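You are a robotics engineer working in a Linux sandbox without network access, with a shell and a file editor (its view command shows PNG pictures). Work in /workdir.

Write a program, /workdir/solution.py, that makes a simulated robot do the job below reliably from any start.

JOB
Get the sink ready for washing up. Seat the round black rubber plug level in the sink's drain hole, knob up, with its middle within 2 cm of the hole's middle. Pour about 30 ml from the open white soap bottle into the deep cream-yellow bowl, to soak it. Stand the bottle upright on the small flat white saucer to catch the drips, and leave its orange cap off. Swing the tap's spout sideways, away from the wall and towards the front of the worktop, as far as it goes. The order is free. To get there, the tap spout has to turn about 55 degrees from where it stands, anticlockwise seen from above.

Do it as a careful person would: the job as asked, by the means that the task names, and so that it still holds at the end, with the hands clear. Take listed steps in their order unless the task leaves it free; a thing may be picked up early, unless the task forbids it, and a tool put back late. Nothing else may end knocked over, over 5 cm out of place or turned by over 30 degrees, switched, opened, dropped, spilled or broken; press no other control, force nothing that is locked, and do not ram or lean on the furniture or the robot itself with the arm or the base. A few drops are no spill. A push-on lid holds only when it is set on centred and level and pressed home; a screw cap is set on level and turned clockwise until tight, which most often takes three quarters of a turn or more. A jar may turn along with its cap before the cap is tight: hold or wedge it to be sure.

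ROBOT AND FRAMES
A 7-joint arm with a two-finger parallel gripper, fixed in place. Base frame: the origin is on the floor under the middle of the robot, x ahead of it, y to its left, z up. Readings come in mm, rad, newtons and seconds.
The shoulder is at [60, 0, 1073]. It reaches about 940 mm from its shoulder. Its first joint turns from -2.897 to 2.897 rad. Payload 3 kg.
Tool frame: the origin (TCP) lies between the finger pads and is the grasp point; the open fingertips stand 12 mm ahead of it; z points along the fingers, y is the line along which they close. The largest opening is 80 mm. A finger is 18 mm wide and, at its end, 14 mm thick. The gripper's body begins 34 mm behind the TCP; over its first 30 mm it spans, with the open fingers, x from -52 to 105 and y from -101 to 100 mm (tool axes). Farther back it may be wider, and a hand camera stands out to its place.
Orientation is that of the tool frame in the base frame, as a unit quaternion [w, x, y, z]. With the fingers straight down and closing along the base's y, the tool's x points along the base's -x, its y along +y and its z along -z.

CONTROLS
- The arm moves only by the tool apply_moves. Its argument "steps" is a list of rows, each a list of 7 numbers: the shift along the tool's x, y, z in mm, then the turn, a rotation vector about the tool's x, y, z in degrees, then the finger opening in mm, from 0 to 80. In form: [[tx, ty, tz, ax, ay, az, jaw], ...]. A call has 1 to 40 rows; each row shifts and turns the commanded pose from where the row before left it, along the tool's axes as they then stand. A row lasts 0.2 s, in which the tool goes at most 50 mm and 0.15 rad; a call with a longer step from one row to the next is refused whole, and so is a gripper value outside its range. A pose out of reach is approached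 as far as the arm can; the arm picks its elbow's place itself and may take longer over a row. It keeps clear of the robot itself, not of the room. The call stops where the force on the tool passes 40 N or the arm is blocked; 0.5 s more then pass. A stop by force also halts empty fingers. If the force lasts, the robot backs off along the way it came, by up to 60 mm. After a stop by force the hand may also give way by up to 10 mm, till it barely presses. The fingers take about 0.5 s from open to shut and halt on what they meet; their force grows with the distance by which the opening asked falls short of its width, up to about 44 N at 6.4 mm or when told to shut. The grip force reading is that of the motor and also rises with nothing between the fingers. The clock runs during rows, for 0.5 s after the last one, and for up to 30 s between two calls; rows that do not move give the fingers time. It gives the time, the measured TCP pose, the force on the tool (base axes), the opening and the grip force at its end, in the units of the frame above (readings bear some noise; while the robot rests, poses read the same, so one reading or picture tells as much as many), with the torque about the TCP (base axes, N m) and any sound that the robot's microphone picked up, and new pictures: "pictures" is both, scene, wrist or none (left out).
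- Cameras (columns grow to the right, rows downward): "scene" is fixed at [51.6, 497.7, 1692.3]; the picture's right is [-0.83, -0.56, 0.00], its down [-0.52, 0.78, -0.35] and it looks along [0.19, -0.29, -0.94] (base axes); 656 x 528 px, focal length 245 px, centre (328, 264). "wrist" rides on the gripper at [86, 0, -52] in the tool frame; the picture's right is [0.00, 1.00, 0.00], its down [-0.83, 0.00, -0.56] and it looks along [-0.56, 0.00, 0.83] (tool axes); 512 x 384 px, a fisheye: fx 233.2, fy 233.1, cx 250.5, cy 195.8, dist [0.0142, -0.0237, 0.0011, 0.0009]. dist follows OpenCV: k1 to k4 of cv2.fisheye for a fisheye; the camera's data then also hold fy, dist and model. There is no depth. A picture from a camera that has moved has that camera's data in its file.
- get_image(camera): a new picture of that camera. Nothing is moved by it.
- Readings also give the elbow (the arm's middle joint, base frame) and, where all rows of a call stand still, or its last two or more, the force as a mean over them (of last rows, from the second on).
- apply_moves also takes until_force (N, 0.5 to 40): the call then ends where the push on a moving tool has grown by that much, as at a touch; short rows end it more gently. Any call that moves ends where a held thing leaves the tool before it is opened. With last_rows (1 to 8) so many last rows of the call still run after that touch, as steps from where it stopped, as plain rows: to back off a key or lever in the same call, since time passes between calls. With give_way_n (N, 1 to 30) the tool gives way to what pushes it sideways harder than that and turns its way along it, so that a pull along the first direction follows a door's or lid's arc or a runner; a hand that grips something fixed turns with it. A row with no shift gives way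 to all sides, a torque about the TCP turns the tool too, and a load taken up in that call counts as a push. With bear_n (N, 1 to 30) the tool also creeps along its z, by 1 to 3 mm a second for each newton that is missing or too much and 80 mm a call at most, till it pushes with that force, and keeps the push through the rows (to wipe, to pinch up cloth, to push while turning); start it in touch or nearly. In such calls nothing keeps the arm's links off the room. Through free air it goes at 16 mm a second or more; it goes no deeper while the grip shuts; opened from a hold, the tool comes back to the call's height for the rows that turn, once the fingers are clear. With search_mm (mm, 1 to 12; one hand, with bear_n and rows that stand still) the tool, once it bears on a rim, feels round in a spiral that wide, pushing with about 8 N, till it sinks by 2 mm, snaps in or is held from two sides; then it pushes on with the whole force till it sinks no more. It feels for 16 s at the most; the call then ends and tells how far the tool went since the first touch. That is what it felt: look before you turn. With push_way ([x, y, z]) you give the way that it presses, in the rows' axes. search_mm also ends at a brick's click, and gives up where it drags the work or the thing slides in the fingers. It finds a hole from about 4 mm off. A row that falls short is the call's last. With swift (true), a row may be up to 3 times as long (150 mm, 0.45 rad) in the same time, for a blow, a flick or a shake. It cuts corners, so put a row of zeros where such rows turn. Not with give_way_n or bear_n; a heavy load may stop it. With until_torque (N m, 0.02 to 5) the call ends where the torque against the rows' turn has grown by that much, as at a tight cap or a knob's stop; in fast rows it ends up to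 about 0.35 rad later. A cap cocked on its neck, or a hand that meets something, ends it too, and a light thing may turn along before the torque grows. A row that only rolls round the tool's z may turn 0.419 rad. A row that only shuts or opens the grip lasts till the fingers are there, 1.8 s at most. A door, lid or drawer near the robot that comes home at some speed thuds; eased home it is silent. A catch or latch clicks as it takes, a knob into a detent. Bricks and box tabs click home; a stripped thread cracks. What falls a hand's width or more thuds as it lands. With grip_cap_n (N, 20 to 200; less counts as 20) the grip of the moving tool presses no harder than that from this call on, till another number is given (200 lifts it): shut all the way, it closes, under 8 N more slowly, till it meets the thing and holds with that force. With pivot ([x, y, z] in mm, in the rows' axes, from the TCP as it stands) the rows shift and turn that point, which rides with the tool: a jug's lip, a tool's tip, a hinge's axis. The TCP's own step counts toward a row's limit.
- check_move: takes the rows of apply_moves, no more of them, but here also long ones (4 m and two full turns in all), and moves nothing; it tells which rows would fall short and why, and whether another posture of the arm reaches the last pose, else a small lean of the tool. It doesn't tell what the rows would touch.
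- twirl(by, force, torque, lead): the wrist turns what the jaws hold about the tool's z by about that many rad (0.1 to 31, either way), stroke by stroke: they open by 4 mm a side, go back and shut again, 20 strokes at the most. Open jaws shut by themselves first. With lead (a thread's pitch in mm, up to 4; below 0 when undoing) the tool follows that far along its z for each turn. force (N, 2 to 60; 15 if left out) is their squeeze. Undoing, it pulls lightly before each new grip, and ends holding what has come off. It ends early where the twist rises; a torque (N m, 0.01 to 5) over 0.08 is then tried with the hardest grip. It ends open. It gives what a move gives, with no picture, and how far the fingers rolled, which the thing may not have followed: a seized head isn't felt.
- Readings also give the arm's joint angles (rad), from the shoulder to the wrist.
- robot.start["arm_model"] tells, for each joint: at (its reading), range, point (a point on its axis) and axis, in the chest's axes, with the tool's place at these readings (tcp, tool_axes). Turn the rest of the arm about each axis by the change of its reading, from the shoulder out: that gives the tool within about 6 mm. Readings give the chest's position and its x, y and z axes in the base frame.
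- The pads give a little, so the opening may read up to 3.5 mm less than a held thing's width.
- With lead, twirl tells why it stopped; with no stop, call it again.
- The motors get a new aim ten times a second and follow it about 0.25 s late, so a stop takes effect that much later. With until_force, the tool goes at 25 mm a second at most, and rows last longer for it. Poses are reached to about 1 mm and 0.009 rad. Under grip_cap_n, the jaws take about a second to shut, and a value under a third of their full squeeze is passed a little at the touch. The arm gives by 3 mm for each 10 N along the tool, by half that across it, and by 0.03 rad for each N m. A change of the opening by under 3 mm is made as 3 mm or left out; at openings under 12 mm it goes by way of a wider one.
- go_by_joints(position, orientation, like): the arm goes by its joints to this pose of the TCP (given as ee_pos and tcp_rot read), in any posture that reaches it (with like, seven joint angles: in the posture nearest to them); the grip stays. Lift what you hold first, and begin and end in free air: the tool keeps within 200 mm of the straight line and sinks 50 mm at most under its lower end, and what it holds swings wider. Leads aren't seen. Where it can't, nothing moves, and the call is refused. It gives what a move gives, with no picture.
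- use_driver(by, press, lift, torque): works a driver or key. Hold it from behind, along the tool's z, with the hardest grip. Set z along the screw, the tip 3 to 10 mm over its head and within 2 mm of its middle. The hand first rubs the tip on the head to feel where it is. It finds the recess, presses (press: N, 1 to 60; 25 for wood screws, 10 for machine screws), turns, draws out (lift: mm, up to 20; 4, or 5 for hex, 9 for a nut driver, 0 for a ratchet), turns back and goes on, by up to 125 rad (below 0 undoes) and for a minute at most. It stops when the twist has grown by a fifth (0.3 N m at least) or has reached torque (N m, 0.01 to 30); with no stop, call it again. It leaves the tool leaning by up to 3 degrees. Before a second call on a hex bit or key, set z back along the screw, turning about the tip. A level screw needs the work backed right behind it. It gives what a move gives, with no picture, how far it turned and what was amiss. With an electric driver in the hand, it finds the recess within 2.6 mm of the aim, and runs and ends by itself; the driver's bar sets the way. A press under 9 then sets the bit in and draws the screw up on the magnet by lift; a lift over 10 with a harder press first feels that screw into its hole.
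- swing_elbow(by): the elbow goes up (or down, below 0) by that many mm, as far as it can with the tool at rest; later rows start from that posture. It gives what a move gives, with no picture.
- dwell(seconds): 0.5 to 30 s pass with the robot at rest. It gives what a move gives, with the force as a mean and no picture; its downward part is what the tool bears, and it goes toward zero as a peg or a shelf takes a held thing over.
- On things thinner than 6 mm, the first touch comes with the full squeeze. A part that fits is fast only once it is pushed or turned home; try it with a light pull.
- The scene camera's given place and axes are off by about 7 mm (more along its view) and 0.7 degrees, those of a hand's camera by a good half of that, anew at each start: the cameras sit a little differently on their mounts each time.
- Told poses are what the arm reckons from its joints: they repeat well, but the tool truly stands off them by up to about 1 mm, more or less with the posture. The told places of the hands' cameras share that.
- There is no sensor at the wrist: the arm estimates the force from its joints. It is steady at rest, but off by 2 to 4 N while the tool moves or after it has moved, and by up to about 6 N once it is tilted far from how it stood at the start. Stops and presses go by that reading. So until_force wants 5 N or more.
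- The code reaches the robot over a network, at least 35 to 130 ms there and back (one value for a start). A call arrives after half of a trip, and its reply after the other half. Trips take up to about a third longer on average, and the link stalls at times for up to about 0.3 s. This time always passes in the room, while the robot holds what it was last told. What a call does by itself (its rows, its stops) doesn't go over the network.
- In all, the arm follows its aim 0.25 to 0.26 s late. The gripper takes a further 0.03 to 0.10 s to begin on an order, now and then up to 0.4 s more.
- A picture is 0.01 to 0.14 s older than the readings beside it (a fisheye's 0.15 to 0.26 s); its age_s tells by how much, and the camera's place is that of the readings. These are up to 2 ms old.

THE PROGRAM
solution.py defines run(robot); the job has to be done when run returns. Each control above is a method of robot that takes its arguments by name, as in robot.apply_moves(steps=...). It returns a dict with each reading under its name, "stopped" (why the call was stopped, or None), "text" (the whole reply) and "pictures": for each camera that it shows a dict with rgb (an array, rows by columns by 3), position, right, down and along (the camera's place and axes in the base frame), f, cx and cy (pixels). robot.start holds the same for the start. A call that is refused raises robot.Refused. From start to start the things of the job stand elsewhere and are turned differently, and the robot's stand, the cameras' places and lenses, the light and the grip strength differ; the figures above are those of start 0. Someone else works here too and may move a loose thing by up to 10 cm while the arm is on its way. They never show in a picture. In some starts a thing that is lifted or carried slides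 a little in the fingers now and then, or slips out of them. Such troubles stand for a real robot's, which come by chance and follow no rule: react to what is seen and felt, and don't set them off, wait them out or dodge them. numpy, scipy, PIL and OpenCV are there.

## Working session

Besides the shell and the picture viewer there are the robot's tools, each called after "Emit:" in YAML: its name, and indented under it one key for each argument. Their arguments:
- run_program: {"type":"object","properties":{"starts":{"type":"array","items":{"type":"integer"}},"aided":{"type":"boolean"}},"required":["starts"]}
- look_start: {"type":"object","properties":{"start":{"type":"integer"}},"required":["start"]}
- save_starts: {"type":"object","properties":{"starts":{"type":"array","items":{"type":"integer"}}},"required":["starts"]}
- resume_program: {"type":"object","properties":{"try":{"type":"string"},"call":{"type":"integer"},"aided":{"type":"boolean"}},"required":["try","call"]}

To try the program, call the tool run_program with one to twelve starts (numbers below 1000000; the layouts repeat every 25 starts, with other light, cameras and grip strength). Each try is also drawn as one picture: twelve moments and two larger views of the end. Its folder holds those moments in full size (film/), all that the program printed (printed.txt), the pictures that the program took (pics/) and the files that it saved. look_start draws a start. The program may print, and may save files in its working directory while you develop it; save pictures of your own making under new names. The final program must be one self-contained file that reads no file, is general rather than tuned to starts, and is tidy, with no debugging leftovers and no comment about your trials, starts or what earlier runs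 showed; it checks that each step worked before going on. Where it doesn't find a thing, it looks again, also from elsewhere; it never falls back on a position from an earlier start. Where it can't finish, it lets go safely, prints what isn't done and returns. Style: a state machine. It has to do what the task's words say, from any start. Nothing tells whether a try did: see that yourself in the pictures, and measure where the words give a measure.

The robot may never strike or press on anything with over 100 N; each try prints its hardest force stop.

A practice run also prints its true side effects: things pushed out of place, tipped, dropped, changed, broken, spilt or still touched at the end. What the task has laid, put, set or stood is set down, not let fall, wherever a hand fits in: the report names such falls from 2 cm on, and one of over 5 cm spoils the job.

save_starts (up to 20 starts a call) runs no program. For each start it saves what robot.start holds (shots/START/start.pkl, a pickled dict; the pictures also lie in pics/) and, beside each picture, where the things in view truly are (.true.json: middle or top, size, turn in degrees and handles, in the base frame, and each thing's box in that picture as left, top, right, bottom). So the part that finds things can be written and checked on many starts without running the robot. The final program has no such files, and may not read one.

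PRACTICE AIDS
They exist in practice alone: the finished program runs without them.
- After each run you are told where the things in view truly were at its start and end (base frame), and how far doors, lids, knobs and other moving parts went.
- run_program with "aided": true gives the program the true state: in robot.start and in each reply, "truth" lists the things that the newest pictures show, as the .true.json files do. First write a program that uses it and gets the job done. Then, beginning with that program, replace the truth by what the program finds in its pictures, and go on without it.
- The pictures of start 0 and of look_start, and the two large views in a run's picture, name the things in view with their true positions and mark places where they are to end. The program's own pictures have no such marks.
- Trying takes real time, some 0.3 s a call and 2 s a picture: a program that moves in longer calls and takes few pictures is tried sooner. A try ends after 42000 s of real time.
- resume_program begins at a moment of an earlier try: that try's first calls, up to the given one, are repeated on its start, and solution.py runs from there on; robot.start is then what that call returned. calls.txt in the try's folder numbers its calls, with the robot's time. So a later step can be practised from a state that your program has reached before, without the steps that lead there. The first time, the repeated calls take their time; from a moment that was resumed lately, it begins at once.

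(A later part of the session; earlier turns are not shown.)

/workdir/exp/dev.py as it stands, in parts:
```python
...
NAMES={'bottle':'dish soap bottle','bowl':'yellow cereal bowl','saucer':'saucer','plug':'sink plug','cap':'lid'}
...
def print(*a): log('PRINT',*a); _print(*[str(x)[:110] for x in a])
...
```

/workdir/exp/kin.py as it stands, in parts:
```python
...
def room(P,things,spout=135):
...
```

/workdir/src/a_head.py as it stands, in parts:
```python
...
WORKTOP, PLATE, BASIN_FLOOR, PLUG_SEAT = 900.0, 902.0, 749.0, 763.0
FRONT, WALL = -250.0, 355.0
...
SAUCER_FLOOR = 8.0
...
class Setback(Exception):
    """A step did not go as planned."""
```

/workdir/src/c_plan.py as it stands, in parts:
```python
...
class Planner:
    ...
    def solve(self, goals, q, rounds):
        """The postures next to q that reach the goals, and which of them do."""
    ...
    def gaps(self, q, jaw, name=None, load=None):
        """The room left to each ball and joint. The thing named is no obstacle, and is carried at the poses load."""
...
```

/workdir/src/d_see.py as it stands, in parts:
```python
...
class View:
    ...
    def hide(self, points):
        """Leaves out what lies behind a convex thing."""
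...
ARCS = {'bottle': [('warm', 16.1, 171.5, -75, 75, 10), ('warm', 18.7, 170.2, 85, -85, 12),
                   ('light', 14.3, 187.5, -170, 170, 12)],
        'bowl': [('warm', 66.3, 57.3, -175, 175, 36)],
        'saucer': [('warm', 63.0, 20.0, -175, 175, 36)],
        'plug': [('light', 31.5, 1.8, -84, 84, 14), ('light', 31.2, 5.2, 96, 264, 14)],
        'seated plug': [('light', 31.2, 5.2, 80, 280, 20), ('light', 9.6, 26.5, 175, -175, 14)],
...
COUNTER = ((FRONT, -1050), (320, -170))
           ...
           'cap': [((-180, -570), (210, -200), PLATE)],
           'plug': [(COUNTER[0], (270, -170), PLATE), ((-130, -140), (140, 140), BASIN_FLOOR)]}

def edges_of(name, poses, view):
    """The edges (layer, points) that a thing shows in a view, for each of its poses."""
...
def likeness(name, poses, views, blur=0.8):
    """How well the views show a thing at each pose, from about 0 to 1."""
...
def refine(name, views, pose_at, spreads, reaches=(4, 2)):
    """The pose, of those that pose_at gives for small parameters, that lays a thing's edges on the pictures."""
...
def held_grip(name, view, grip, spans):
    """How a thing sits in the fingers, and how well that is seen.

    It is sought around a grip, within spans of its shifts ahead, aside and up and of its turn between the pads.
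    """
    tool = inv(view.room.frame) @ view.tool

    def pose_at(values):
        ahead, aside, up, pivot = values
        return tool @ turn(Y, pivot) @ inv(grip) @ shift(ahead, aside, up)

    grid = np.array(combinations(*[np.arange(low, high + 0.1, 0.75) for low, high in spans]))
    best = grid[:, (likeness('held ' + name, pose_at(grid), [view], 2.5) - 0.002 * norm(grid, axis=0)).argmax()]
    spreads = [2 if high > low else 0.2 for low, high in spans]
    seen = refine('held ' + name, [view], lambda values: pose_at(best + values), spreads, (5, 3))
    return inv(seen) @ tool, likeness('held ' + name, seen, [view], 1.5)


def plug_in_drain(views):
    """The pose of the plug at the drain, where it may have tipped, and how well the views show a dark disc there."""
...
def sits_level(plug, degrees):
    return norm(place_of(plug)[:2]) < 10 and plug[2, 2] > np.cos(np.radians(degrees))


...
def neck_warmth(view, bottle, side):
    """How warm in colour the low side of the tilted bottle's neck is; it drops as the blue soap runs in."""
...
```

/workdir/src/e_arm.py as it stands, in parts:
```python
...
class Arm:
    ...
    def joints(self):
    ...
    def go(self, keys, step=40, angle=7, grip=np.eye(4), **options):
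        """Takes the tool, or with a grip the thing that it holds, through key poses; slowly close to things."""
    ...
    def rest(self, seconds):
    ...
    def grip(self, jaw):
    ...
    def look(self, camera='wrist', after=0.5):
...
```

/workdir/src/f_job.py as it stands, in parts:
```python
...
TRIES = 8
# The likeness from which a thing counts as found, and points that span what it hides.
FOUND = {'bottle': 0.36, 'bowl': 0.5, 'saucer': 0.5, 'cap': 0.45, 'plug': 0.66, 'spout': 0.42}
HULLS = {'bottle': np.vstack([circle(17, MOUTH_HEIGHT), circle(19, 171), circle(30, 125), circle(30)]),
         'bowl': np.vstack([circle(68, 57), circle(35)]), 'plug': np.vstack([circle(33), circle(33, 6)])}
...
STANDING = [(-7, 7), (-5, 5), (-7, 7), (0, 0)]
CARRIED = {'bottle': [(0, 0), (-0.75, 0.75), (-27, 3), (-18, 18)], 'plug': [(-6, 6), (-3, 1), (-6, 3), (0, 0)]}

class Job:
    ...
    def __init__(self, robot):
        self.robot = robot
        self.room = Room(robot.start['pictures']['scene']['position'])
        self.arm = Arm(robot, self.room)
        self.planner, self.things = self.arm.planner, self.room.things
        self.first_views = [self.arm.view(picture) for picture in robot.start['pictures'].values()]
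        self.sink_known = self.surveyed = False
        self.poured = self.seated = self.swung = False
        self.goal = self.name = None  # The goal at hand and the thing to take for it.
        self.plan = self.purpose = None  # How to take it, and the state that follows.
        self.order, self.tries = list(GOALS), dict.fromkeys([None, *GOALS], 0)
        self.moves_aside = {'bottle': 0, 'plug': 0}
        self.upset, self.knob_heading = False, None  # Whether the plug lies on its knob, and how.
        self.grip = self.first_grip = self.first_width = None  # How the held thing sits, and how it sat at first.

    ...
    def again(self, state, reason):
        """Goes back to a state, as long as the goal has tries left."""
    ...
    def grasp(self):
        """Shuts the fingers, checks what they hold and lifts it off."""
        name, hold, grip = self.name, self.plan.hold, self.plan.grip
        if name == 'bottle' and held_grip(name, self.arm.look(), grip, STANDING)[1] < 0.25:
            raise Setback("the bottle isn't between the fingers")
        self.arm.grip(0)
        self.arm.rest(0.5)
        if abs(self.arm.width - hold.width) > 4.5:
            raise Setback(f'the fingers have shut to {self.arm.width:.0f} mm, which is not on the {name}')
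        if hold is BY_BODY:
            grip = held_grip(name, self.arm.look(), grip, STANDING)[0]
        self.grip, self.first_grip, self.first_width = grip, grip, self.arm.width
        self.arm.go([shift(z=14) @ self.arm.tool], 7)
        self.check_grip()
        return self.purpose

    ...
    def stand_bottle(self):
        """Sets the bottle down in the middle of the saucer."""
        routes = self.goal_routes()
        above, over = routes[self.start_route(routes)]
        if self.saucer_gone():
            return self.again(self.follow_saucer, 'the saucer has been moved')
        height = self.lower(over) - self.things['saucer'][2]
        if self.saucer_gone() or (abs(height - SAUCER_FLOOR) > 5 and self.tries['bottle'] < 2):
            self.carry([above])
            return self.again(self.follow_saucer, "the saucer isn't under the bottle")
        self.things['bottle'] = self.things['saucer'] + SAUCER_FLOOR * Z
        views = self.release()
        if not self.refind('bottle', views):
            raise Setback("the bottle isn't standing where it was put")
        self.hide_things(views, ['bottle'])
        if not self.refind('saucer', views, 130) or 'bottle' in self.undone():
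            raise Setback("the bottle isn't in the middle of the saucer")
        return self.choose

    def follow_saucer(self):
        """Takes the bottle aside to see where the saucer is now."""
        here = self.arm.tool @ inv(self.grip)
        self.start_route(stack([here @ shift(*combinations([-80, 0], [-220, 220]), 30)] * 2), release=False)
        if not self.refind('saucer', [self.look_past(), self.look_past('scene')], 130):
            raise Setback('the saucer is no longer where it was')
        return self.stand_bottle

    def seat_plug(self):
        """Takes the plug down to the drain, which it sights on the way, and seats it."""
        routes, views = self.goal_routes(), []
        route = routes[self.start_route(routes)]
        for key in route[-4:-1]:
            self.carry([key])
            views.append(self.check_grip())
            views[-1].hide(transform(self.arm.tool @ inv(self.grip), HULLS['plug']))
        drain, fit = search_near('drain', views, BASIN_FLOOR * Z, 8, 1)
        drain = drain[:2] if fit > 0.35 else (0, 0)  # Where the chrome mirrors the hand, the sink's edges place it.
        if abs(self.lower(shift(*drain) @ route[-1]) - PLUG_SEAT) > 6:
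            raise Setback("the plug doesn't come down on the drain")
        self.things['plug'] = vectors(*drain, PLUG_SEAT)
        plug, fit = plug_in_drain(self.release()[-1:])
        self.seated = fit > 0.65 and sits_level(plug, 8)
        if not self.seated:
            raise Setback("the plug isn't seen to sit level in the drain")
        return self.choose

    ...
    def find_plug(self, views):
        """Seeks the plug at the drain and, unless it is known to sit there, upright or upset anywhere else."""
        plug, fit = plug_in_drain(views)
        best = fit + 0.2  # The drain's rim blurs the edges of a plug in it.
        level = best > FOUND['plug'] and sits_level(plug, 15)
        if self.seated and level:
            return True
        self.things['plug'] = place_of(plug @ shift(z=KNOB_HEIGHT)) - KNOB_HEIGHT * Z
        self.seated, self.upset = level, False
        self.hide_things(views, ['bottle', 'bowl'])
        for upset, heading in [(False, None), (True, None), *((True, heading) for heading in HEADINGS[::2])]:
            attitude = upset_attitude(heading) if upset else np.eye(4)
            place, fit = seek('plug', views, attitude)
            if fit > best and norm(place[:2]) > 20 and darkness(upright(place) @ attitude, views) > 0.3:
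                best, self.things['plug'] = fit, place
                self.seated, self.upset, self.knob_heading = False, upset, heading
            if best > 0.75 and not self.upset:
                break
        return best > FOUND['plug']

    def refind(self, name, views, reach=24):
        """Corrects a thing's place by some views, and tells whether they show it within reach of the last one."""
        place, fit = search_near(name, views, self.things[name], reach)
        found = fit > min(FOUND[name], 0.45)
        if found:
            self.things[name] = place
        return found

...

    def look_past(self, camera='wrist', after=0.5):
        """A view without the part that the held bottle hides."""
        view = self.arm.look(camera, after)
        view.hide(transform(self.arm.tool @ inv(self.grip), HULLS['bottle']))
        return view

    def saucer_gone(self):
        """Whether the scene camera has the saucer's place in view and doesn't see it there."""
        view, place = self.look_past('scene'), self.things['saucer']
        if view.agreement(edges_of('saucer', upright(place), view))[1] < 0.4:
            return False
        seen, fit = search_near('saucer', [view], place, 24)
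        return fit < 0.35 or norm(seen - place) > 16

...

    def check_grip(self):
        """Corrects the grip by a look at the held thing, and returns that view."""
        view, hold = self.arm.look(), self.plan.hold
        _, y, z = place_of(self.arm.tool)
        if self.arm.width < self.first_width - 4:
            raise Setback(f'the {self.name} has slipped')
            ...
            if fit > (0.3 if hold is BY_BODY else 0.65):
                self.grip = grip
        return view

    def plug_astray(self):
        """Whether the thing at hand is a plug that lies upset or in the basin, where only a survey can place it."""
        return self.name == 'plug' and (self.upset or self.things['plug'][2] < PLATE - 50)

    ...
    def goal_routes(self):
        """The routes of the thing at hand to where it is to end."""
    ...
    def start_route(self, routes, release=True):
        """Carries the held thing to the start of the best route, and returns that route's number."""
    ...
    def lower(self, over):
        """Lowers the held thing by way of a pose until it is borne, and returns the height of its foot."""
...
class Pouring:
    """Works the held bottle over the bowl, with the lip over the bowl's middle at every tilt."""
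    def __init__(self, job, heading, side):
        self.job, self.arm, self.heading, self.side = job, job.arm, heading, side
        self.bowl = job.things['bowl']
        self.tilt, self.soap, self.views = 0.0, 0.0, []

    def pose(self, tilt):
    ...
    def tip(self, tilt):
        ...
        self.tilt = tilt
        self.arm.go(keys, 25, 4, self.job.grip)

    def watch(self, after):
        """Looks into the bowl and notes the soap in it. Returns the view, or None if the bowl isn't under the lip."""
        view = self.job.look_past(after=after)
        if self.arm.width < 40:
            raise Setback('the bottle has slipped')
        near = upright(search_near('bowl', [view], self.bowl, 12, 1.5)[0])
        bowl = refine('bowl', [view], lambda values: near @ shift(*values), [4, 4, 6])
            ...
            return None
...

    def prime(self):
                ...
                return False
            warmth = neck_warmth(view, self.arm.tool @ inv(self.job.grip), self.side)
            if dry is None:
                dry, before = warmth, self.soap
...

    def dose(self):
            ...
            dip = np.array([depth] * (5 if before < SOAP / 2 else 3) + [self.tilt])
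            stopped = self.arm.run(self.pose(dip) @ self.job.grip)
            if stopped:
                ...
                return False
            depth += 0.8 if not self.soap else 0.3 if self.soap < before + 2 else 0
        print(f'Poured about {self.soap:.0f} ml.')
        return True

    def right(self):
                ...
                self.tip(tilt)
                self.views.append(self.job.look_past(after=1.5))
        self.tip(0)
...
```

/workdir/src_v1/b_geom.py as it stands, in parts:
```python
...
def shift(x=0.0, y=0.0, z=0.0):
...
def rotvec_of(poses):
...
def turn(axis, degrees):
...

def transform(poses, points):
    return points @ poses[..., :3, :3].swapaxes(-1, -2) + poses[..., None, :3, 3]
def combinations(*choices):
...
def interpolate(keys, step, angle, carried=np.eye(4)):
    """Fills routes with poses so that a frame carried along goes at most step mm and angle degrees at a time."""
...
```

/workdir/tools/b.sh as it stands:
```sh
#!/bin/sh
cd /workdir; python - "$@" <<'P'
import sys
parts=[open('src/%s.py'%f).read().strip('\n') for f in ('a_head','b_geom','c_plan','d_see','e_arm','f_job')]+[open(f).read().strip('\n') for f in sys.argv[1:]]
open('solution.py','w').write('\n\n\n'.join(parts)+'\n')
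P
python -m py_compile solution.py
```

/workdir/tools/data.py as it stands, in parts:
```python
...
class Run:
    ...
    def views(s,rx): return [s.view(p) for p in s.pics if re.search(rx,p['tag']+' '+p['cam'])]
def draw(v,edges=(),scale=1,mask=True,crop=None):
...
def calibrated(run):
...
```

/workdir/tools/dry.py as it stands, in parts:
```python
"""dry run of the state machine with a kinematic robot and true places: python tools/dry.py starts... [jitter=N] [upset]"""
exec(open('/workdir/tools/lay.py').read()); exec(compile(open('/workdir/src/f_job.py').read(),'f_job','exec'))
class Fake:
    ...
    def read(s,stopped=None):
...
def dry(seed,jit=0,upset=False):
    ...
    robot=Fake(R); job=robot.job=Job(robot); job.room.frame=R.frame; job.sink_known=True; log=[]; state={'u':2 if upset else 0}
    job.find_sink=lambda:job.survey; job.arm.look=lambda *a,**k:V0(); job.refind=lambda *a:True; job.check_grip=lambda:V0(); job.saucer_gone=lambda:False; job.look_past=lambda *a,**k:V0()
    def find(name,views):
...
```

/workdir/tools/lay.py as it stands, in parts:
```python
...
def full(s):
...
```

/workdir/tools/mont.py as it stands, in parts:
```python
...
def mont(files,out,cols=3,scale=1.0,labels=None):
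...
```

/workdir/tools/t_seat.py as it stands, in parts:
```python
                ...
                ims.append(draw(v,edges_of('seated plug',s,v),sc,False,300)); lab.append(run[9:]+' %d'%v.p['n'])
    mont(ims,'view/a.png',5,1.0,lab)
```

```bash
cd /workdir && python - <<'E'
import re
f='src/f_job.py'; s=open(f).read()
def rep(a,b):
    global s
    assert s.count(a)==1,(s.count(a),a)
    s=s.replace(a,b)
rep("""'cap': 0.45, 'plug': 0.66, 'spout': 0.42}""","""'cap': 0.45, 'plug': 0.52, 'spout': 0.42}""")
rep("""CARRIED = {'bottle': [(0, 0), (-0.75, 0.75), (-27, 3), (-18, 18)],""","""CARRIED = {'bottle': [(0, 0), (-4.5, 4.5), (-27, 3), (-24, 18)],""")
rep("""        self.upset, self.knob_heading = False, None  # Whether""","""        self.plug_sent = False  # Whether the plug was last on its way to the drain.
        self.upset, self.knob_heading = False, None  # Whether""")
rep("""        self.arm.grip(0)
        self.arm.rest(0.5)
        if abs(self.arm.width - hold.width) > 4.5:""","""        self.plug_sent &= name != 'plug'
        self.arm.grip(0)
        self.arm.rest(0.5)
        if abs(self.arm.width - hold.width) > 4.5:""")
rep("""        routes = self.goal_routes()
        above, over = routes[self.start_route(routes)]
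        if self.saucer_gone():
            return self.again(self.follow_saucer, 'the saucer has been moved')
        height = self.lower(over) - self.things['saucer'][2]
        if self.saucer_gone() or (abs(height - SAUCER_FLOOR) > 5 and self.tries['bottle'] < 2):
""","""        routes, doubting = self.goal_routes(), self.tries['bottle'] < TRIES / 2
        above, over = routes[self.start_route(routes)]
        if doubting and self.saucer_gone():
            return self.again(self.follow_saucer, 'the saucer has been moved')
        height = self.lower(over) - self.things['saucer'][2]
        if doubting and abs(height - SAUCER_FLOOR) > 5:
""")
rep("""        routes, views = self.goal_routes(), []
        route =""","""        routes, views, self.plug_sent = self.goal_routes(), [], True
        route =""")
rep("""            views.append(self.check_grip())
            views[-1].hide(transform(self.arm.tool @ inv(self.grip), HULLS['plug']))
""","""            views.append(self.check_grip())
""")
rep("""        plug, fit = plug_in_drain(views)
        best = fit + 0.2  # The drain's rim blurs the edges of a plug in it.
        level = best > FOUND['plug'] and sits_level(plug, 15)
""","""        plug, fit = plug_in_drain(views)
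        best = fit + 0.15 * self.plug_sent  # The drain's rim blurs the edges of a plug in it.
        level = best > FOUND['plug'] and sits_level(plug, 15)
""")
rep("""        found = fit > min(FOUND[name], 0.45)
""","""        found = fit > (0.27 if norm(place - self.things[name]) < 5 else min(FOUND[name], 0.45))
""")
rep('''    def look_past(self, camera='wrist', after=0.5):
        """A view without the part that the held bottle hides."""
        view = self.arm.look(camera, after)
        view.hide(transform(self.arm.tool @ inv(self.grip), HULLS['bottle']))
        return view
''','''    def past_load(self, view):
        """The view without the part that the held thing hides."""
        view.hide(transform(self.arm.tool @ inv(self.grip), HULLS[self.name]))
        return view
''')
rep("""self.refind('saucer', [self.look_past(), self.look_past('scene')], 130)""","""self.refind('saucer', [self.check_grip(), self.past_load(self.arm.look('scene'))], 130)""")
rep("""self.look_past('scene'), self.things['saucer']""","""self.past_load(self.arm.look('scene')), self.things['saucer']""")
rep('''    def check_grip(self):
        """Corrects the grip by a look at the held thing, and returns that view."""
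        view, hold = self.arm.look(), self.plan.hold
''','''    def check_grip(self, after=0.5):
        """Corrects the grip by a look at the held thing, and returns the view past it."""
        view, hold = self.arm.look(after=after), self.plan.hold
''')
rep('''                self.grip = grip
        return view
''','''                self.grip = grip
        moved = self.first_grip @ inv(self.grip)
        if self.goal == 'soap' and self.tries['soap'] < TRIES / 2 and (moved[2, 3] < -8 or tilt_of(moved) > 12):
            raise Setback('the bottle has shifted too far in the fingers to pour well')
        return self.past_load(view)
''')
rep("""        self.bowl = job.things['bowl']
""","""        self.bowl, self.grip = job.things['bowl'], job.grip
""")
rep("self.arm.go(keys, 25, 4, self.job.grip)","self.arm.go(keys, 25, 4, self.grip)")
rep("""        view = self.job.look_past(after=after)
        if self.arm.width < 40:
            raise Setback('the bottle has slipped')
""","""        view = self.job.check_grip(after)
""")
rep("""            warmth = neck_warmth(view, self.arm.tool @ inv(self.job.grip), self.side)
""","""            self.grip = self.job.grip
            warmth = neck_warmth(view, self.arm.tool @ inv(self.grip), self.side)
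""")
rep("self.arm.run(self.pose(dip) @ self.job.grip)","self.arm.run(self.pose(dip) @ self.grip)")
rep("self.views.append(self.job.look_past(after=1.5))","self.views.append(self.job.past_load(self.arm.look(after=1.5)))")
open(f,'w').write(s)

f='src/b_geom.py'; s=open(f).read()
rep('''def transform(poses, points):''','''def tilt_of(one):
    return np.degrees(np.arccos(np.clip(one[2, 2], -1, 1)))


def transform(poses, points):''')
open(f,'w').write(s)

f='src/d_see.py'; s=open(f).read()
rep("and plug[2, 2] > np.cos(np.radians(degrees))","and tilt_of(plug) < degrees")
rep("'plug': [(COUNTER[0], (270, -170), PLATE),","'plug': [((FRONT, -690), (270, -170), PLATE),")
open(f,'w').write(s)
E
sed -i 's/job.check_grip=lambda:V0()/job.check_grip=lambda *a:V0()/; s/; job.look_past=lambda \*a,\*\*k:V0()//' tools/dry.py
tools/b.sh exp/dev.py; awk 'length>120' src/*.py
cat > /tmp/v3.py <<'E'
exec(open('/workdir/tools/data.py').read())
for run in sys.argv[1:]:
    R=calibrated(run); out=[]; first=None; fits=[]
    for p in R.pics:
        if p['tag']=='grasp' and p['grip'] is not None and p['name']=='bottle': first=p['grip']
        if p['tag']=='pour' and p['cam']=='wrist' and first is not None:
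            g,f=held_grip('bottle',R.view(p),first,[(0,0),(-4.5,4.5),(-27,3),(-24,18)]); m=first@inv(g)
            b=inv(R.room.frame)@p['tool']@inv(g); out.append((np.degrees(rotvec_of(m))[1],m[2,3],m[1,3],tilt_of(b)-p['T'][NAMES['bottle']]['tilt'],f)); del p['rgb']
    o=np.array(out); print(run,len(o),'piv %.1f..%.1f up %.1f..%.1f aside %.1f..%.1f tilterr %.1f..%.1f fit %.2f'%(o[:,0].min(),o[:,0].max(),o[:,1].min(),o[:,1].max(),o[:,2].min(),o[:,2].max(),o[:,3].min(),o[:,3].max(),o[:,4].min()),'jump %.1f'%np.abs(np.diff(o[:,0])).max(),flush=True)
E
export OMP_NUM_THREADS=1 OPENBLAS_NUM_THREADS=1; python /tmp/v3.py $(ls runs | grep ^021_) > /tmp/o1.txt & python /tmp/v3.py $(ls runs | grep ^020_) > /tmp/o2.txt; wait; cat /tmp/o1.txt /tmp/o2.txt
```

```text
021_start26 39 piv -5.7..-0.0 up -0.2..0.7 aside -0.1..0.9 tilterr -1.1..1.4 fit 0.53 jump 4.4
021_start29 33 piv -9.2..1.5 up -26.9..0.3 aside -1.1..0.7 tilterr -5.7..1.6 fit 0.30 jump 7.7
021_start30 34 piv -0.9..0.3 up -0.6..0.5 aside -0.4..0.5 tilterr -1.5..-0.3 fit 0.57 jump 0.5
021_start33 31 piv -2.0..-1.3 up -0.8..-0.3 aside 0.8..1.4 tilterr -1.4..1.6 fit 0.55 jump 0.6
021_start34 32 piv -0.3..2.0 up -0.5..0.2 aside -1.0..0.1 tilterr -0.4..0.9 fit 0.33 jump 2.3
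021_start35 32 piv -0.3..0.1 up -0.3..0.3 aside -0.1..0.6 tilterr -1.1..0.6 fit 0.55 jump 0.5
021_start36 59 piv -17.4..2.6 up -17.4..1.0 aside -0.2..5.1 tilterr -1.2..3.6 fit 0.30 jump 16.8
021_start38 32 piv -1.6..0.7 up -0.5..0.8 aside -0.9..0.4 tilterr -1.6..1.0 fit 0.30 jump 1.6
021_start39 39 piv -6.6..1.5 up -0.9..0.9 aside -0.0..1.0 tilterr -0.4..2.8 fit 0.37 jump 7.1
021_start41 28 piv -0.5..0.5 up -0.4..0.1 aside -0.8..-0.2 tilterr -0.7..0.6 fit 0.55 jump 0.5
021_start43 32 piv -6.6..0.8 up -5.9..0.6 aside -0.2..1.9 tilterr -1.4..3.6 fit 0.13 jump 7.5
021_start44 33 piv -0.6..0.1 up -0.2..0.5 aside 0.2..0.7 tilterr -0.7..0.3 fit 0.59 jump 0.4
020_start25 33 piv -0.6..0.7 up -0.3..0.7 aside -0.4..0.2 tilterr -1.2..1.0 fit 0.44 jump 0.9
020_start27 30 piv -1.8..-0.3 up 0.0..0.6 aside -0.1..0.6 tilterr -0.8..1.2 fit 0.58 jump 1.2
020_start28 30 piv -5.9..1.5 up -23.7..0.4 aside -2.2..0.2 tilterr -4.5..1.0 fit 0.27 jump 7.3
020_start31 30 piv -1.5..0.9 up -0.3..0.7 aside 0.1..1.0 tilterr -1.1..0.9 fit 0.29 jump 1.5
020_start32 32 piv 0.1..1.0 up -0.3..0.5 aside -0.3..0.4 tilterr -0.9..0.3 fit 0.53 jump 0.6
020_start33 31 piv -1.6..-0.3 up -0.6..0.2 aside 0.7..1.3 tilterr -1.1..0.0 fit 0.58 jump 0.9
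020_start34 33 piv -13.5..1.3 up -19.5..3.8 aside -1.7..0.4 tilterr -1.1..0.9 fit 0.37 jump 14.7
020_start35 36 piv -2.9..-0.2 up -0.1..0.7 aside -0.3..1.1 tilterr -1.4..-0.2 fit 0.51 jump 2.2
020_start37 34 piv -0.4..0.8 up -0.2..0.6 aside -0.5..0.4 tilterr -0.8..0.6 fit 0.55 jump 1.0
020_start40 30 piv -6.1..-0.2 up -0.4..0.6 aside -0.1..1.7 tilterr -1.0..0.6 fit 0.35 jump 3.7
020_start42 30 piv -0.4..0.2 up -0.4..0.3 aside -0.8..-0.3 tilterr -1.2..0.2 fit 0.56 jump 0.4
020_start44 32 piv 1.2..1.7 up -0.9..-0.4 aside 0.5..1.0 tilterr -0.6..1.5 fit 0.61 jump 0.3
```

```bash
cd /workdir && cat > /tmp/v3.py <<'E'
exec(open('/workdir/tools/data.py').read())
ims=[];lab=[]
for run in sys.argv[1:]:
    R=calibrated(run); out=[]; first=None; fits=[]; k=0
    for p in R.pics:
        if p['tag']=='grasp' and p['grip'] is not None and p['name']=='bottle': first=p['grip']
        if p['tag']=='pour' and p['cam']=='wrist' and first is not None:
            v=R.view(p); g,f=held_grip('bottle',v,first,[(0,0),(-4.5,4.5),(-27,3),(-24,18)]); m=first@inv(g)
            b=inv(R.room.frame)@p['tool']@inv(g); out.append('%d:%.0f/%.0f/%.0f'%(tilt_of(b),np.degrees(rotvec_of(m))[1],m[2,3],100*f))
            if f<.42 and k<2: k+=1; ims.append(draw(v,edges_of('held bottle',b,v),1,False)); lab.append(run[9:]+' '+out[-1])
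    print(run,*out)
mont(ims[:12],'view/a.png',4,.75,lab)
E
export OMP_NUM_THREADS=1 OPENBLAS_NUM_THREADS=1; python /tmp/v3.py 021_start29 021_start39 021_start43 020_start28 020_start34 020_start40
```

```text
021_start29 1:2/-1/37 0:1/-1/43 49:1/-0/33 60:-1/0/36 59:-7/-27/31 68:-1/0/33 70:-1/-0/36 72:1/-1/34 74:0/-0/38 74:-1/0/35 72:-7/-23/30 77:-1/0/32 79:-0/-0/37 72:-6/-23/36 76:-1/0/39 75:-5/-22/36 75:-6/-22/36 75:-6/-24/33 76:-6/-22/38 77:-6/-23/33 77:-7/-22/30 81:-1/-0/40 82:-0/-0/40 81:-1/0/37 81:-1/0/41 82:-1/-0/36 82:-1/0/35 82:-0/-0/40 82:-1/0/44 83:-0/0/38 76:-1/-0/43 59:-2/0/33 38:-9/-26/34
021_start39 0:-0/0/58 1:1/-1/64 49:1/-0/42 61:1/-1/58 66:1/-1/59 70:1/-1/48 71:1/-1/56 73:1/-0/48 75:1/0/53 76:1/-0/49 77:1/-0/53 79:1/-0/51 76:1/-0/49 77:1/-0/49 78:1/-0/48 74:-6/-0/43 74:-6/-0/44 76:-6/-0/46 75:-6/0/43 77:-6/0/43 78:-6/-0/40 78:-6/0/40 79:-6/-0/37 80:-6/-0/43 81:-6/1/45 81:-6/0/44 81:-6/0/44 81:-6/1/45 82:-6/0/44 82:-6/0/43 82:-6/0/44 82:-6/-0/41 83:-6/-0/43 83:-5/-1/42 83:-7/1/47 83:-6/1/45 76:-6/0/45 57:-6/0/49 40:-5/-1/47
021_start43 6:-7/-6/13 0:1/-0/65 0:1/-0/65 49:-0/-0/51 61:-0/0/63 65:0/-0/61 69:1/0/58 71:0/1/59 72:0/0/58 75:1/0/55 75:0/0/56 78:1/0/56 79:1/0/56 76:-0/0/58 76:-0/0/59 77:1/0/56 78:-0/0/58 79:1/0/57 80:0/0/56 80:0/0/57 81:-0/0/58 81:1/0/61 81:-0/0/58 81:0/0/57 81:-0/0/57 82:0/0/57 82:-0/0/58 82:-0/0/57 82:-0/-0/57 75:-0/-0/60 61:-0/0/64 44:-0/0/57
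020_start28 0:0/0/58 0:1/-0/63 49:1/0/38 61:0/0/45 65:0/0/36 69:1/0/41 71:0/0/41 72:-0/0/37 70:-5/-19/33 77:2/-1/30 73:-6/-20/27 79:1/0/36 71:-6/-21/38 73:-5/-21/31 73:-5/-21/27 74:-5/-22/30 79:1/-0/33 76:-5/-21/27 76:-6/-23/31 77:-5/-23/32 82:0/0/29 77:-6/-23/30 78:-5/-21/27 82:1/-0/29 78:-6/-22/32 82:1/-0/29 82:0/0/31 71:-6/-24/35 61:-0/0/45 44:-0/0/39
020_start34 0:1/-0/52 0:1/-0/54 50:1/0/49 61:1/-0/61 66:1/0/61 70:1/-0/58 71:1/-0/58 73:1/-0/58 75:1/-0/58 76:1/-0/54 67:-13/-19/41 70:-12/3/39 72:-12/2/40 72:-13/-19/43 73:-13/-19/45 76:-12/3/44 78:-12/2/47 79:-12/3/43 80:-12/3/44 82:-13/3/41 83:-12/3/44 84:-12/4/42 82:-12/2/48 82:-12/3/43 83:-12/3/47 84:-12/3/48 85:-12/3/42 86:-12/4/37 86:-12/3/37 86:-12/4/38 78:-13/4/42 52:-13/-19/45 36:-12/2/38
020_start40 0:-0/0/63 0:-0/-0/62 49:-1/-0/47 61:-1/0/53 65:-1/0/48 68:-2/0/41 70:-2/0/38 72:-2/0/39 73:-2/0/40 75:-2/0/35 76:-2/0/41 78:-2/0/38 79:-2/0/43 76:-2/0/40 77:-2/0/41 78:-2/0/39 79:-2/0/39 79:-2/0/41 80:-2/0/45 81:-2/0/42 81:-2/0/45 82:-2/1/43 82:-2/0/46 82:-2/0/46 82:-2/0/45 82:-2/0/46 83:-2/-0/45 76:-2/0/41 60:-2/0/52 41:-6/0/55
```

View /workdir/view/a.png

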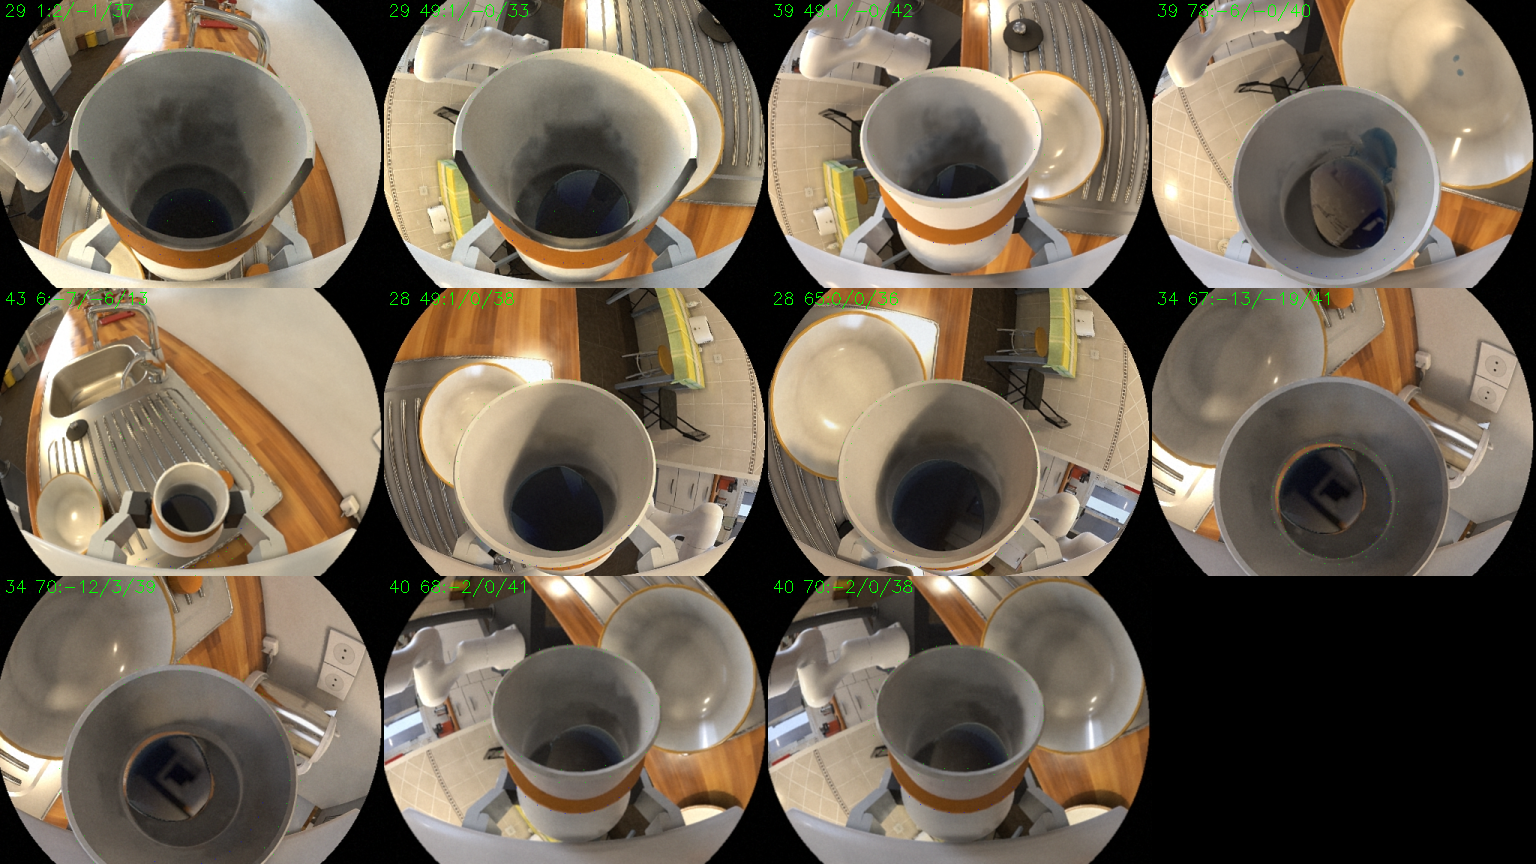

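```bash
cd /workdir && cat > /tmp/v4.py <<'E'
exec(open('/workdir/tools/data.py').read())
H=np.arange(158,172,1.); Rr=(13.5,14.3,15); tot=np.zeros((len(Rr),len(H))); n=0
for run in ['021_start30','021_start35','021_start44','020_start42','020_start37','021_start41']:
    R=calibrated(run)
    for p in R.pics:
        if p['tag']=='grasp' and p['grip'] is not None and p['name']=='bottle': first=p['grip']
        if p['tag']=='pour' and p['cam']=='wrist' and p['n']%5==0:
            v=R.view(p); g,f=held_grip('bottle',v,first,[(0,0),(-1.5,1.5),(-3,3),(-3,3)]); b=inv(R.room.frame)@p['tool']@inv(g); n+=1
            for i,r in enumerate(Rr):
                for j,h in enumerate(H):
                    ARCS['x']=[('light',r,h,100,260,14)]; tot[i,j]+=likeness('x',b,[v],1.5)
print(H); print((100*tot/n).round())
E
export OMP_NUM_THREADS=1 OPENBLAS_NUM_THREADS=1; python /tmp/v4.py
```

```text
[158. 159. 160. 161. 162. 163. 164. 165. 166. 167. 168. 169. 170. 171.]
[[30. 28. 27. 24. 22. 21. 21. 27. 35. 41. 40. 37. 36. 34.]
 [27. 26. 23. 23. 24. 26. 31. 39. 42. 39. 35. 36. 34. 30.]
 [25. 24. 25. 26. 28. 33. 40. 42. 37. 34. 35. 34. 30. 27.]]
```

```bash
cd /workdir && cat > /tmp/v5.py <<'E'
exec(open('/workdir/tools/data.py').read())
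def hg(view,grip,spans,pen,blur):
    name='bottle'; tool=inv(view.room.frame)@view.tool
    def pose_at(values):
        ahead, aside, up, pivot = values
        return tool @ turn(Y, pivot) @ inv(grip) @ shift(ahead, aside, up)
    grid = np.array(combinations(*[np.arange(low, high + 0.1, 0.75) for low, high in spans]))
    L=likeness('held ' + name, pose_at(grid), [view], blur); out=[]
    for pn in pen:
        best = grid[:, (L - pn * norm(grid, axis=0)).argmax()]
        spreads = [2 if high > low else 0.2 for low, high in spans]
        seen = refine('held ' + name, [view], lambda values: pose_at(best + values), spreads, (5, 3))
        out.append((seen,likeness('held ' + name, seen, [view], 1.5)))
    return out
base=list(ARCS['held bottle'])
VAR={'base':(base,2.5),'inner':(base+[('light',14.3,165.8,100,260,14)],2.5),'inner2':(base+[('light',14.3,165.8,100,260,24)],2.5),'b1.5':(base,1.5),'inner b1.5':(base+[('light',14.3,165.8,100,260,14)],1.5)}
for run in sys.argv[1:]:
    R=calibrated(run); first=None; res={}
    for p in R.pics:
        if p['tag']=='grasp' and p['grip'] is not None and p['name']=='bottle': first=p['grip']
        if p['tag']=='pour' and p['cam']=='wrist' and first is not None and p['n']%2==0:
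            v=R.view(p); t=transform(inv(R.room.frame),np.array([p['T'][NAMES['bottle']]['centre']]))[0]
            for k,(arcs,blur) in VAR.items():
                ARCS['held bottle']=arcs
                for pn,(b,f) in zip((2,5),hg(v,first,[(0,0),(-4.5,4.5),(-27,3),(-24,18)],(.002,.005),blur)):
                    res.setdefault((k,pn),[]).append((norm(transform(b,np.array([[0,0,94.]]))[0]-t),f))
    print(run,*['| %s/%d bad %d min %.2f'%(k,pn,(np.array(r)[:,0]>9).sum(),np.array(r)[:,1].min()) for (k,pn),r in res.items()],flush=True)
E
export OMP_NUM_THREADS=1 OPENBLAS_NUM_THREADS=1; python /tmp/v5.py 021_start29 021_start39 021_start36 021_start34 > /tmp/o1.txt & python /tmp/v5.py 020_start28 020_start34 020_start40 021_start38 020_start31 > /tmp/o2.txt; wait; cat /tmp/o1.txt /tmp/o2.txt
```

```text
021_start29 | base/2 bad 6 min 0.30 | base/5 bad 0 min 0.30 | inner/2 bad 0 min 0.35 | inner/5 bad 0 min 0.35 | inner2/2 bad 0 min 0.32 | inner2/5 bad 0 min 0.32 | b1.5/2 bad 1 min 0.30 | b1.5/5 bad 0 min 0.27 | inner b1.5/2 bad 0 min 0.28 | inner b1.5/5 bad 0 min 0.28
021_start39 | base/2 bad 0 min 0.37 | base/5 bad 0 min 0.37 | inner/2 bad 0 min 0.34 | inner/5 bad 0 min 0.34 | inner2/2 bad 5 min 0.21 | inner2/5 bad 0 min 0.31 | b1.5/2 bad 0 min 0.37 | b1.5/5 bad 0 min 0.37 | inner b1.5/2 bad 0 min 0.30 | inner b1.5/5 bad 0 min 0.30
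021_start36 | base/2 bad 1 min 0.30 | base/5 bad 0 min 0.41 | inner/2 bad 1 min 0.29 | inner/5 bad 0 min 0.33 | inner2/2 bad 0 min 0.30 | inner2/5 bad 0 min 0.30 | b1.5/2 bad 0 min 0.45 | b1.5/5 bad 0 min 0.45 | inner b1.5/2 bad 0 min 0.38 | inner b1.5/5 bad 0 min 0.38
021_start34 | base/2 bad 0 min 0.33 | base/5 bad 0 min 0.33 | inner/2 bad 0 min 0.31 | inner/5 bad 0 min 0.31 | inner2/2 bad 0 min 0.29 | inner2/5 bad 0 min 0.29 | b1.5/2 bad 0 min 0.32 | b1.5/5 bad 0 min 0.32 | inner b1.5/2 bad 0 min 0.31 | inner b1.5/5 bad 0 min 0.31
020_start28 | base/2 bad 7 min 0.27 | base/5 bad 0 min 0.24 | inner/2 bad 9 min 0.25 | inner/5 bad 1 min 0.22 | inner2/2 bad 8 min 0.27 | inner2/5 bad 8 min 0.29 | b1.5/2 bad 5 min 0.27 | b1.5/5 bad 1 min 0.28 | inner b1.5/2 bad 7 min 0.21 | inner b1.5/5 bad 0 min 0.22
020_start34 | base/2 bad 2 min 0.37 | base/5 bad 0 min 0.36 | inner/2 bad 4 min 0.19 | inner/5 bad 1 min 0.19 | inner2/2 bad 3 min -0.12 | inner2/5 bad 1 min -0.13 | b1.5/2 bad 2 min 0.37 | b1.5/5 bad 1 min 0.32 | inner b1.5/2 bad 4 min 0.19 | inner b1.5/5 bad 2 min 0.19
020_start40 | base/2 bad 0 min 0.38 | base/5 bad 0 min 0.38 | inner/2 bad 0 min 0.29 | inner/5 bad 0 min 0.29 | inner2/2 bad 3 min 0.21 | inner2/5 bad 1 min 0.25 | b1.5/2 bad 0 min 0.38 | b1.5/5 bad 0 min 0.38 | inner b1.5/2 bad 0 min 0.29 | inner b1.5/5 bad 0 min 0.29
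021_start38 | base/2 bad 0 min 0.31 | base/5 bad 0 min 0.31 | inner/2 bad 1 min 0.22 | inner/5 bad 0 min 0.24 | inner2/2 bad 3 min 0.20 | inner2/5 bad 1 min 0.16 | b1.5/2 bad 0 min 0.31 | b1.5/5 bad 0 min 0.31 | inner b1.5/2 bad 0 min 0.25 | inner b1.5/5 bad 0 min 0.25
020_start31 | base/2 bad 0 min 0.38 | base/5 bad 0 min 0.38 | inner/2 bad 0 min 0.40 | inner/5 bad 0 min 0.40 | inner2/2 bad 0 min 0.38 | inner2/5 bad 0 min 0.38 | b1.5/2 bad 0 min 0.38 | b1.5/5 bad 0 min 0.38 | inner b1.5/2 bad 0 min 0.35 | inner b1.5/5 bad 0 min 0.39
```

```bash
cd /workdir && python - <<'E'
f='src/f_job.py'; s=open(f).read()
def rep(a,b):
    global s
    assert s.count(a)==1,(s.count(a),a)
    s=s.replace(a,b)
rep('''        moved = self.first_grip @ inv(self.grip)
        if self.goal == 'soap' and self.tries['soap'] < TRIES / 2 and (moved[2, 3] < -8 or tilt_of(moved) > 12):
            raise Setback('the bottle has shifted too far in the fingers to pour well')
''','''        if self.goal == 'soap' and self.tries['soap'] < TRIES / 2 and self.grip[2, 3] > self.first_grip[2, 3] + 8:
            raise Setback('the bottle has slid too far down to pour well')
''')
open(f,'w').write(s)
f='src/d_see.py'; s=open(f).read()
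rep("- 0.002 * norm(grid","- 0.005 * norm(grid")
open(f,'w').write(s)
E
cat > /tmp/v6.py <<'E'
A0=list(__import__('sys').argv[1:]); import sys; sys.argv=sys.argv[:1]
exec(open('/workdir/tools/dry.py').read())
class Done(Exception): pass
def prime(s):
    out=[]
    for piv in (0,-8,-17,8):
        g=s.job.grip@turn(Y,-piv); P=s.job.planner; q=s.arm.joints[None]; least=np.full(1,99.); ok=True; hand=99; jl=99
        path=interpolate(s.pose(np.array([0,25,50,62,70,80,90])),20,5,g)
        path[:8]=interpolate(s.pose(np.array([0,25,50,62,70,80,90])),20,5,s.job.grip)[:8]
        for T in path:
            q,r=P.solve(T[None],q,8); ok&=bool(r[0]); G=P.gaps(q,58,'bottle')[0]; hand=min(hand,G[:-7].min()); jl=min(jl,G[-7:].min())
        out.append('%d: %s gap %d joint %d'%(piv,'' if ok else 'SHORT',hand,jl))
    _p(SEED,*out,sep=' | ',flush=True); raise Done
Pouring.prime=prime; Pouring.right=lambda s:None
for SEED in map(int,A0):
    try: dry(SEED)
    except Done: pass
E
export OMP_NUM_THREADS=1 OPENBLAS_NUM_THREADS=1; python /tmp/v6.py $(seq 0 12) > /tmp/o1.txt & python /tmp/v6.py $(seq 13 24) > /tmp/o2.txt; wait; cat /tmp/o1.txt /tmp/o2.txt
```

```text
0 | 0:  gap 24 joint 44 | -8:  gap 24 joint 45 | -17:  gap 24 joint 47 | 8:  gap 24 joint 42
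1 | 0:  gap 24 joint 52 | -8:  gap 24 joint 53 | -17:  gap 24 joint 55 | 8:  gap 24 joint 49
2 | 0:  gap 24 joint 43 | -8:  gap 24 joint 43 | -17:  gap 24 joint 44 | 8:  gap 24 joint 42
3 | 0:  gap 24 joint 97 | -8:  gap 24 joint 97 | -17:  gap 24 joint 95 | 8:  gap 24 joint 97
4 | 0:  gap 24 joint 54 | -8:  gap 24 joint 55 | -17:  gap 24 joint 57 | 8:  gap 24 joint 52
5 | 0:  gap 24 joint 49 | -8:  gap 24 joint 50 | -17:  gap 24 joint 51 | 8:  gap 24 joint 48
6 | 0:  gap 24 joint 74 | -8:  gap 24 joint 77 | -17:  gap 24 joint 84 | 8:  gap 24 joint 74
7 | 0:  gap 24 joint 71 | -8:  gap 24 joint 86 | -17:  gap 24 joint 89 | 8:  gap 24 joint 60
8 | 0:  gap 24 joint 96 | -8:  gap 24 joint 96 | -17:  gap 24 joint 91 | 8:  gap 24 joint 96
9 | 0:  gap 24 joint 54 | -8:  gap 24 joint 72 | -17:  gap 24 joint 93 | 8:  gap 24 joint 42
10 | 0:  gap 24 joint 65 | -8:  gap 24 joint 70 | -17:  gap 24 joint 78 | 8:  gap 24 joint 63
11 | 0:  gap 24 joint 46 | -8:  gap 24 joint 46 | -17:  gap 24 joint 45 | 8:  gap 24 joint 46
12 | 0:  gap 24 joint 64 | -8:  gap 24 joint 65 | -17:  gap 24 joint 67 | 8:  gap 24 joint 61
13 | 0:  gap 24 joint 69 | -8:  gap 24 joint 69 | -17:  gap 24 joint 66 | 8:  gap 24 joint 69
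14 | 0:  gap 24 joint 51 | -8:  gap 24 joint 52 | -17:  gap 24 joint 53 | 8:  gap 24 joint 49
15 | 0:  gap 24 joint 55 | -8:  gap 24 joint 51 | -17:  gap 24 joint 48 | 8:  gap 24 joint 58
16 | 0:  gap 24 joint 99 | -8:  gap 24 joint 99 | -17:  gap 24 joint 99 | 8:  gap 24 joint 82
17 | 0:  gap 24 joint 42 | -8:  gap 24 joint 43 | -17:  gap 24 joint 44 | 8:  gap 24 joint 40
18 | 0:  gap 24 joint 49 | -8:  gap 24 joint 51 | -17:  gap 24 joint 52 | 8:  gap 24 joint 47
19 | 0:  gap 24 joint 49 | -8:  gap 24 joint 51 | -17:  gap 24 joint 54 | 8:  gap 24 joint 47
20 | 0:  gap 24 joint 39 | -8:  gap 24 joint 54 | -17:  gap 24 joint 75 | 8:  gap 24 joint 37
21 | 0:  gap 24 joint 47 | -8:  gap 24 joint 49 | -17:  gap 24 joint 51 | 8:  gap 24 joint 45
22 | 0:  gap 24 joint 61 | -8:  gap 24 joint 63 | -17:  gap 24 joint 65 | 8:  gap 24 joint 58
23 | 0:  gap 24 joint 52 | -8:  gap 24 joint 52 | -17:  gap 24 joint 52 | 8:  gap 24 joint 51
24 | 0:  gap 24 joint 85 | -8:  gap 24 joint 90 | -17:  gap 24 joint 98 | 8:  gap 24 joint 69
```

```bash
cd /workdir && python - <<'E'
f='src/f_job.py'; s=open(f).read()
def rep(a,b):
    global s
    assert s.count(a)==1,(s.count(a),a)
    s=s.replace(a,b)
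rep('''            depth += 0.8 if not self.soap else 0.3 if self.soap < before + 2 else 0
''','''            depth += 0.8 if not self.soap else 0.3 if self.soap < before + 2 else 0
            if tilt_of(self.grip @ inv(self.job.grip)) > 3:  # The bottle has turned between the pads.
                self.grip, depth = self.job.grip, depth - 2.5
''')
open(f,'w').write(s)
E
tools/b.sh exp/dev.py; export OMP_NUM_THREADS=1 OPENBLAS_NUM_THREADS=1; python tools/dry.py 3 & python tools/dry.py 14; wait; sed -n '/^class Pouring/,$p' src/f_job.py | sed -n '1,75p'
```

```text
3 BODY 14 KNOB 7 | {'joints': (56, 'survey'), 'rows': (22, 'seat_plug')} far -170 t 144 cpu 14 | All done.
14 BODY 14 KNOB 8 | {'joints': (56, 'survey'), 'rows': (22, 'seat_plug')} far -170 t 132 cpu 14 | All done.
class Pouring:
    """Works the held bottle over the bowl, with the lip over the bowl's middle at every tilt."""

    def __init__(self, job, heading, side):
        self.job, self.arm, self.heading, self.side = job, job.arm, heading, side
        self.bowl, self.grip = job.things['bowl'], job.grip
        self.tilt, self.soap, self.views = 0.0, 0.0, []

    def pose(self, tilt):
        return pouring_pose(self.bowl, self.heading, self.side, tilt)

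    def tip(self, tilt):
        keys = self.pose(np.linspace(self.tilt, tilt, 2 + int(abs(tilt - self.tilt) / 8))[1:])
        self.tilt = tilt
        self.arm.go(keys, 25, 4, self.grip)

    def watch(self, after):
        """Looks into the bowl and notes the soap in it. Returns the view, or None if the bowl isn't under the lip."""
        view = self.job.check_grip(after)
        near = upright(search_near('bowl', [view], self.bowl, 12, 1.5)[0])
        bowl = refine('bowl', [view], lambda values: near @ shift(*values), [4, 4, 6])
        fit, seen = view.agreement(edges_of('bowl', bowl, view), 1.5)
        if seen > 0.1 and fit < 0.45 * seen:
            return None
        self.soap = soap_in_bowl(view, place_of(bowl) if seen > 0.1 else self.bowl)
        return view

    def prime(self):
        """Tilts until the soap runs into the neck. Tells whether the bowl has stayed in its place."""
        dry = None
        for tilt in [50, *np.arange(62, 71, 4), *np.arange(72, 100, 1.5)]:
            self.tip(tilt)
            view = self.watch(0.8)
            if not view:
                return False
            self.grip = self.job.grip
            warmth = neck_warmth(view, self.arm.tool @ inv(self.grip), self.side)
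            if dry is None:
                dry, before = warmth, self.soap
            elif warmth < dry - 0.25 or self.soap > before + 3:
                return True
        raise Setback('no soap comes')

    def dose(self):
        """Dips the bottle briefly, a little deeper while little comes, until the bowl holds enough."""
        depth, deepest = self.tilt, self.tilt + 14
        while self.soap < SOAP - 2.5:
            if depth > deepest:
                raise Setback('too little soap comes')
            before, self.tilt = self.soap, depth - 3
            dip = np.array([depth] * (5 if before < SOAP / 2 else 3) + [self.tilt])
            stopped = self.arm.run(self.pose(dip) @ self.grip)
            if stopped:
                raise Setback(stopped)
            if not self.watch(1.0):
                return False
            depth += 0.8 if not self.soap else 0.3 if self.soap < before + 2 else 0
            if tilt_of(self.grip @ inv(self.job.grip)) > 3:  # The bottle has turned between the pads.
                self.grip, depth = self.job.grip, depth - 2.5
        print(f'Poured about {self.soap:.0f} ml.')
        return True

    def right(self):
        """Stands the bottle up again, with pauses for the lip to drain, and keeps the views of the bowl on the way."""
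        for tilt in (self.tilt - 7, 62, 45):
            if 0 < tilt < self.tilt:
                self.tip(tilt)
                self.views.append(self.job.past_load(self.arm.look(after=1.5)))
        self.tip(0)


def run(robot):
    Job(robot).run()
```

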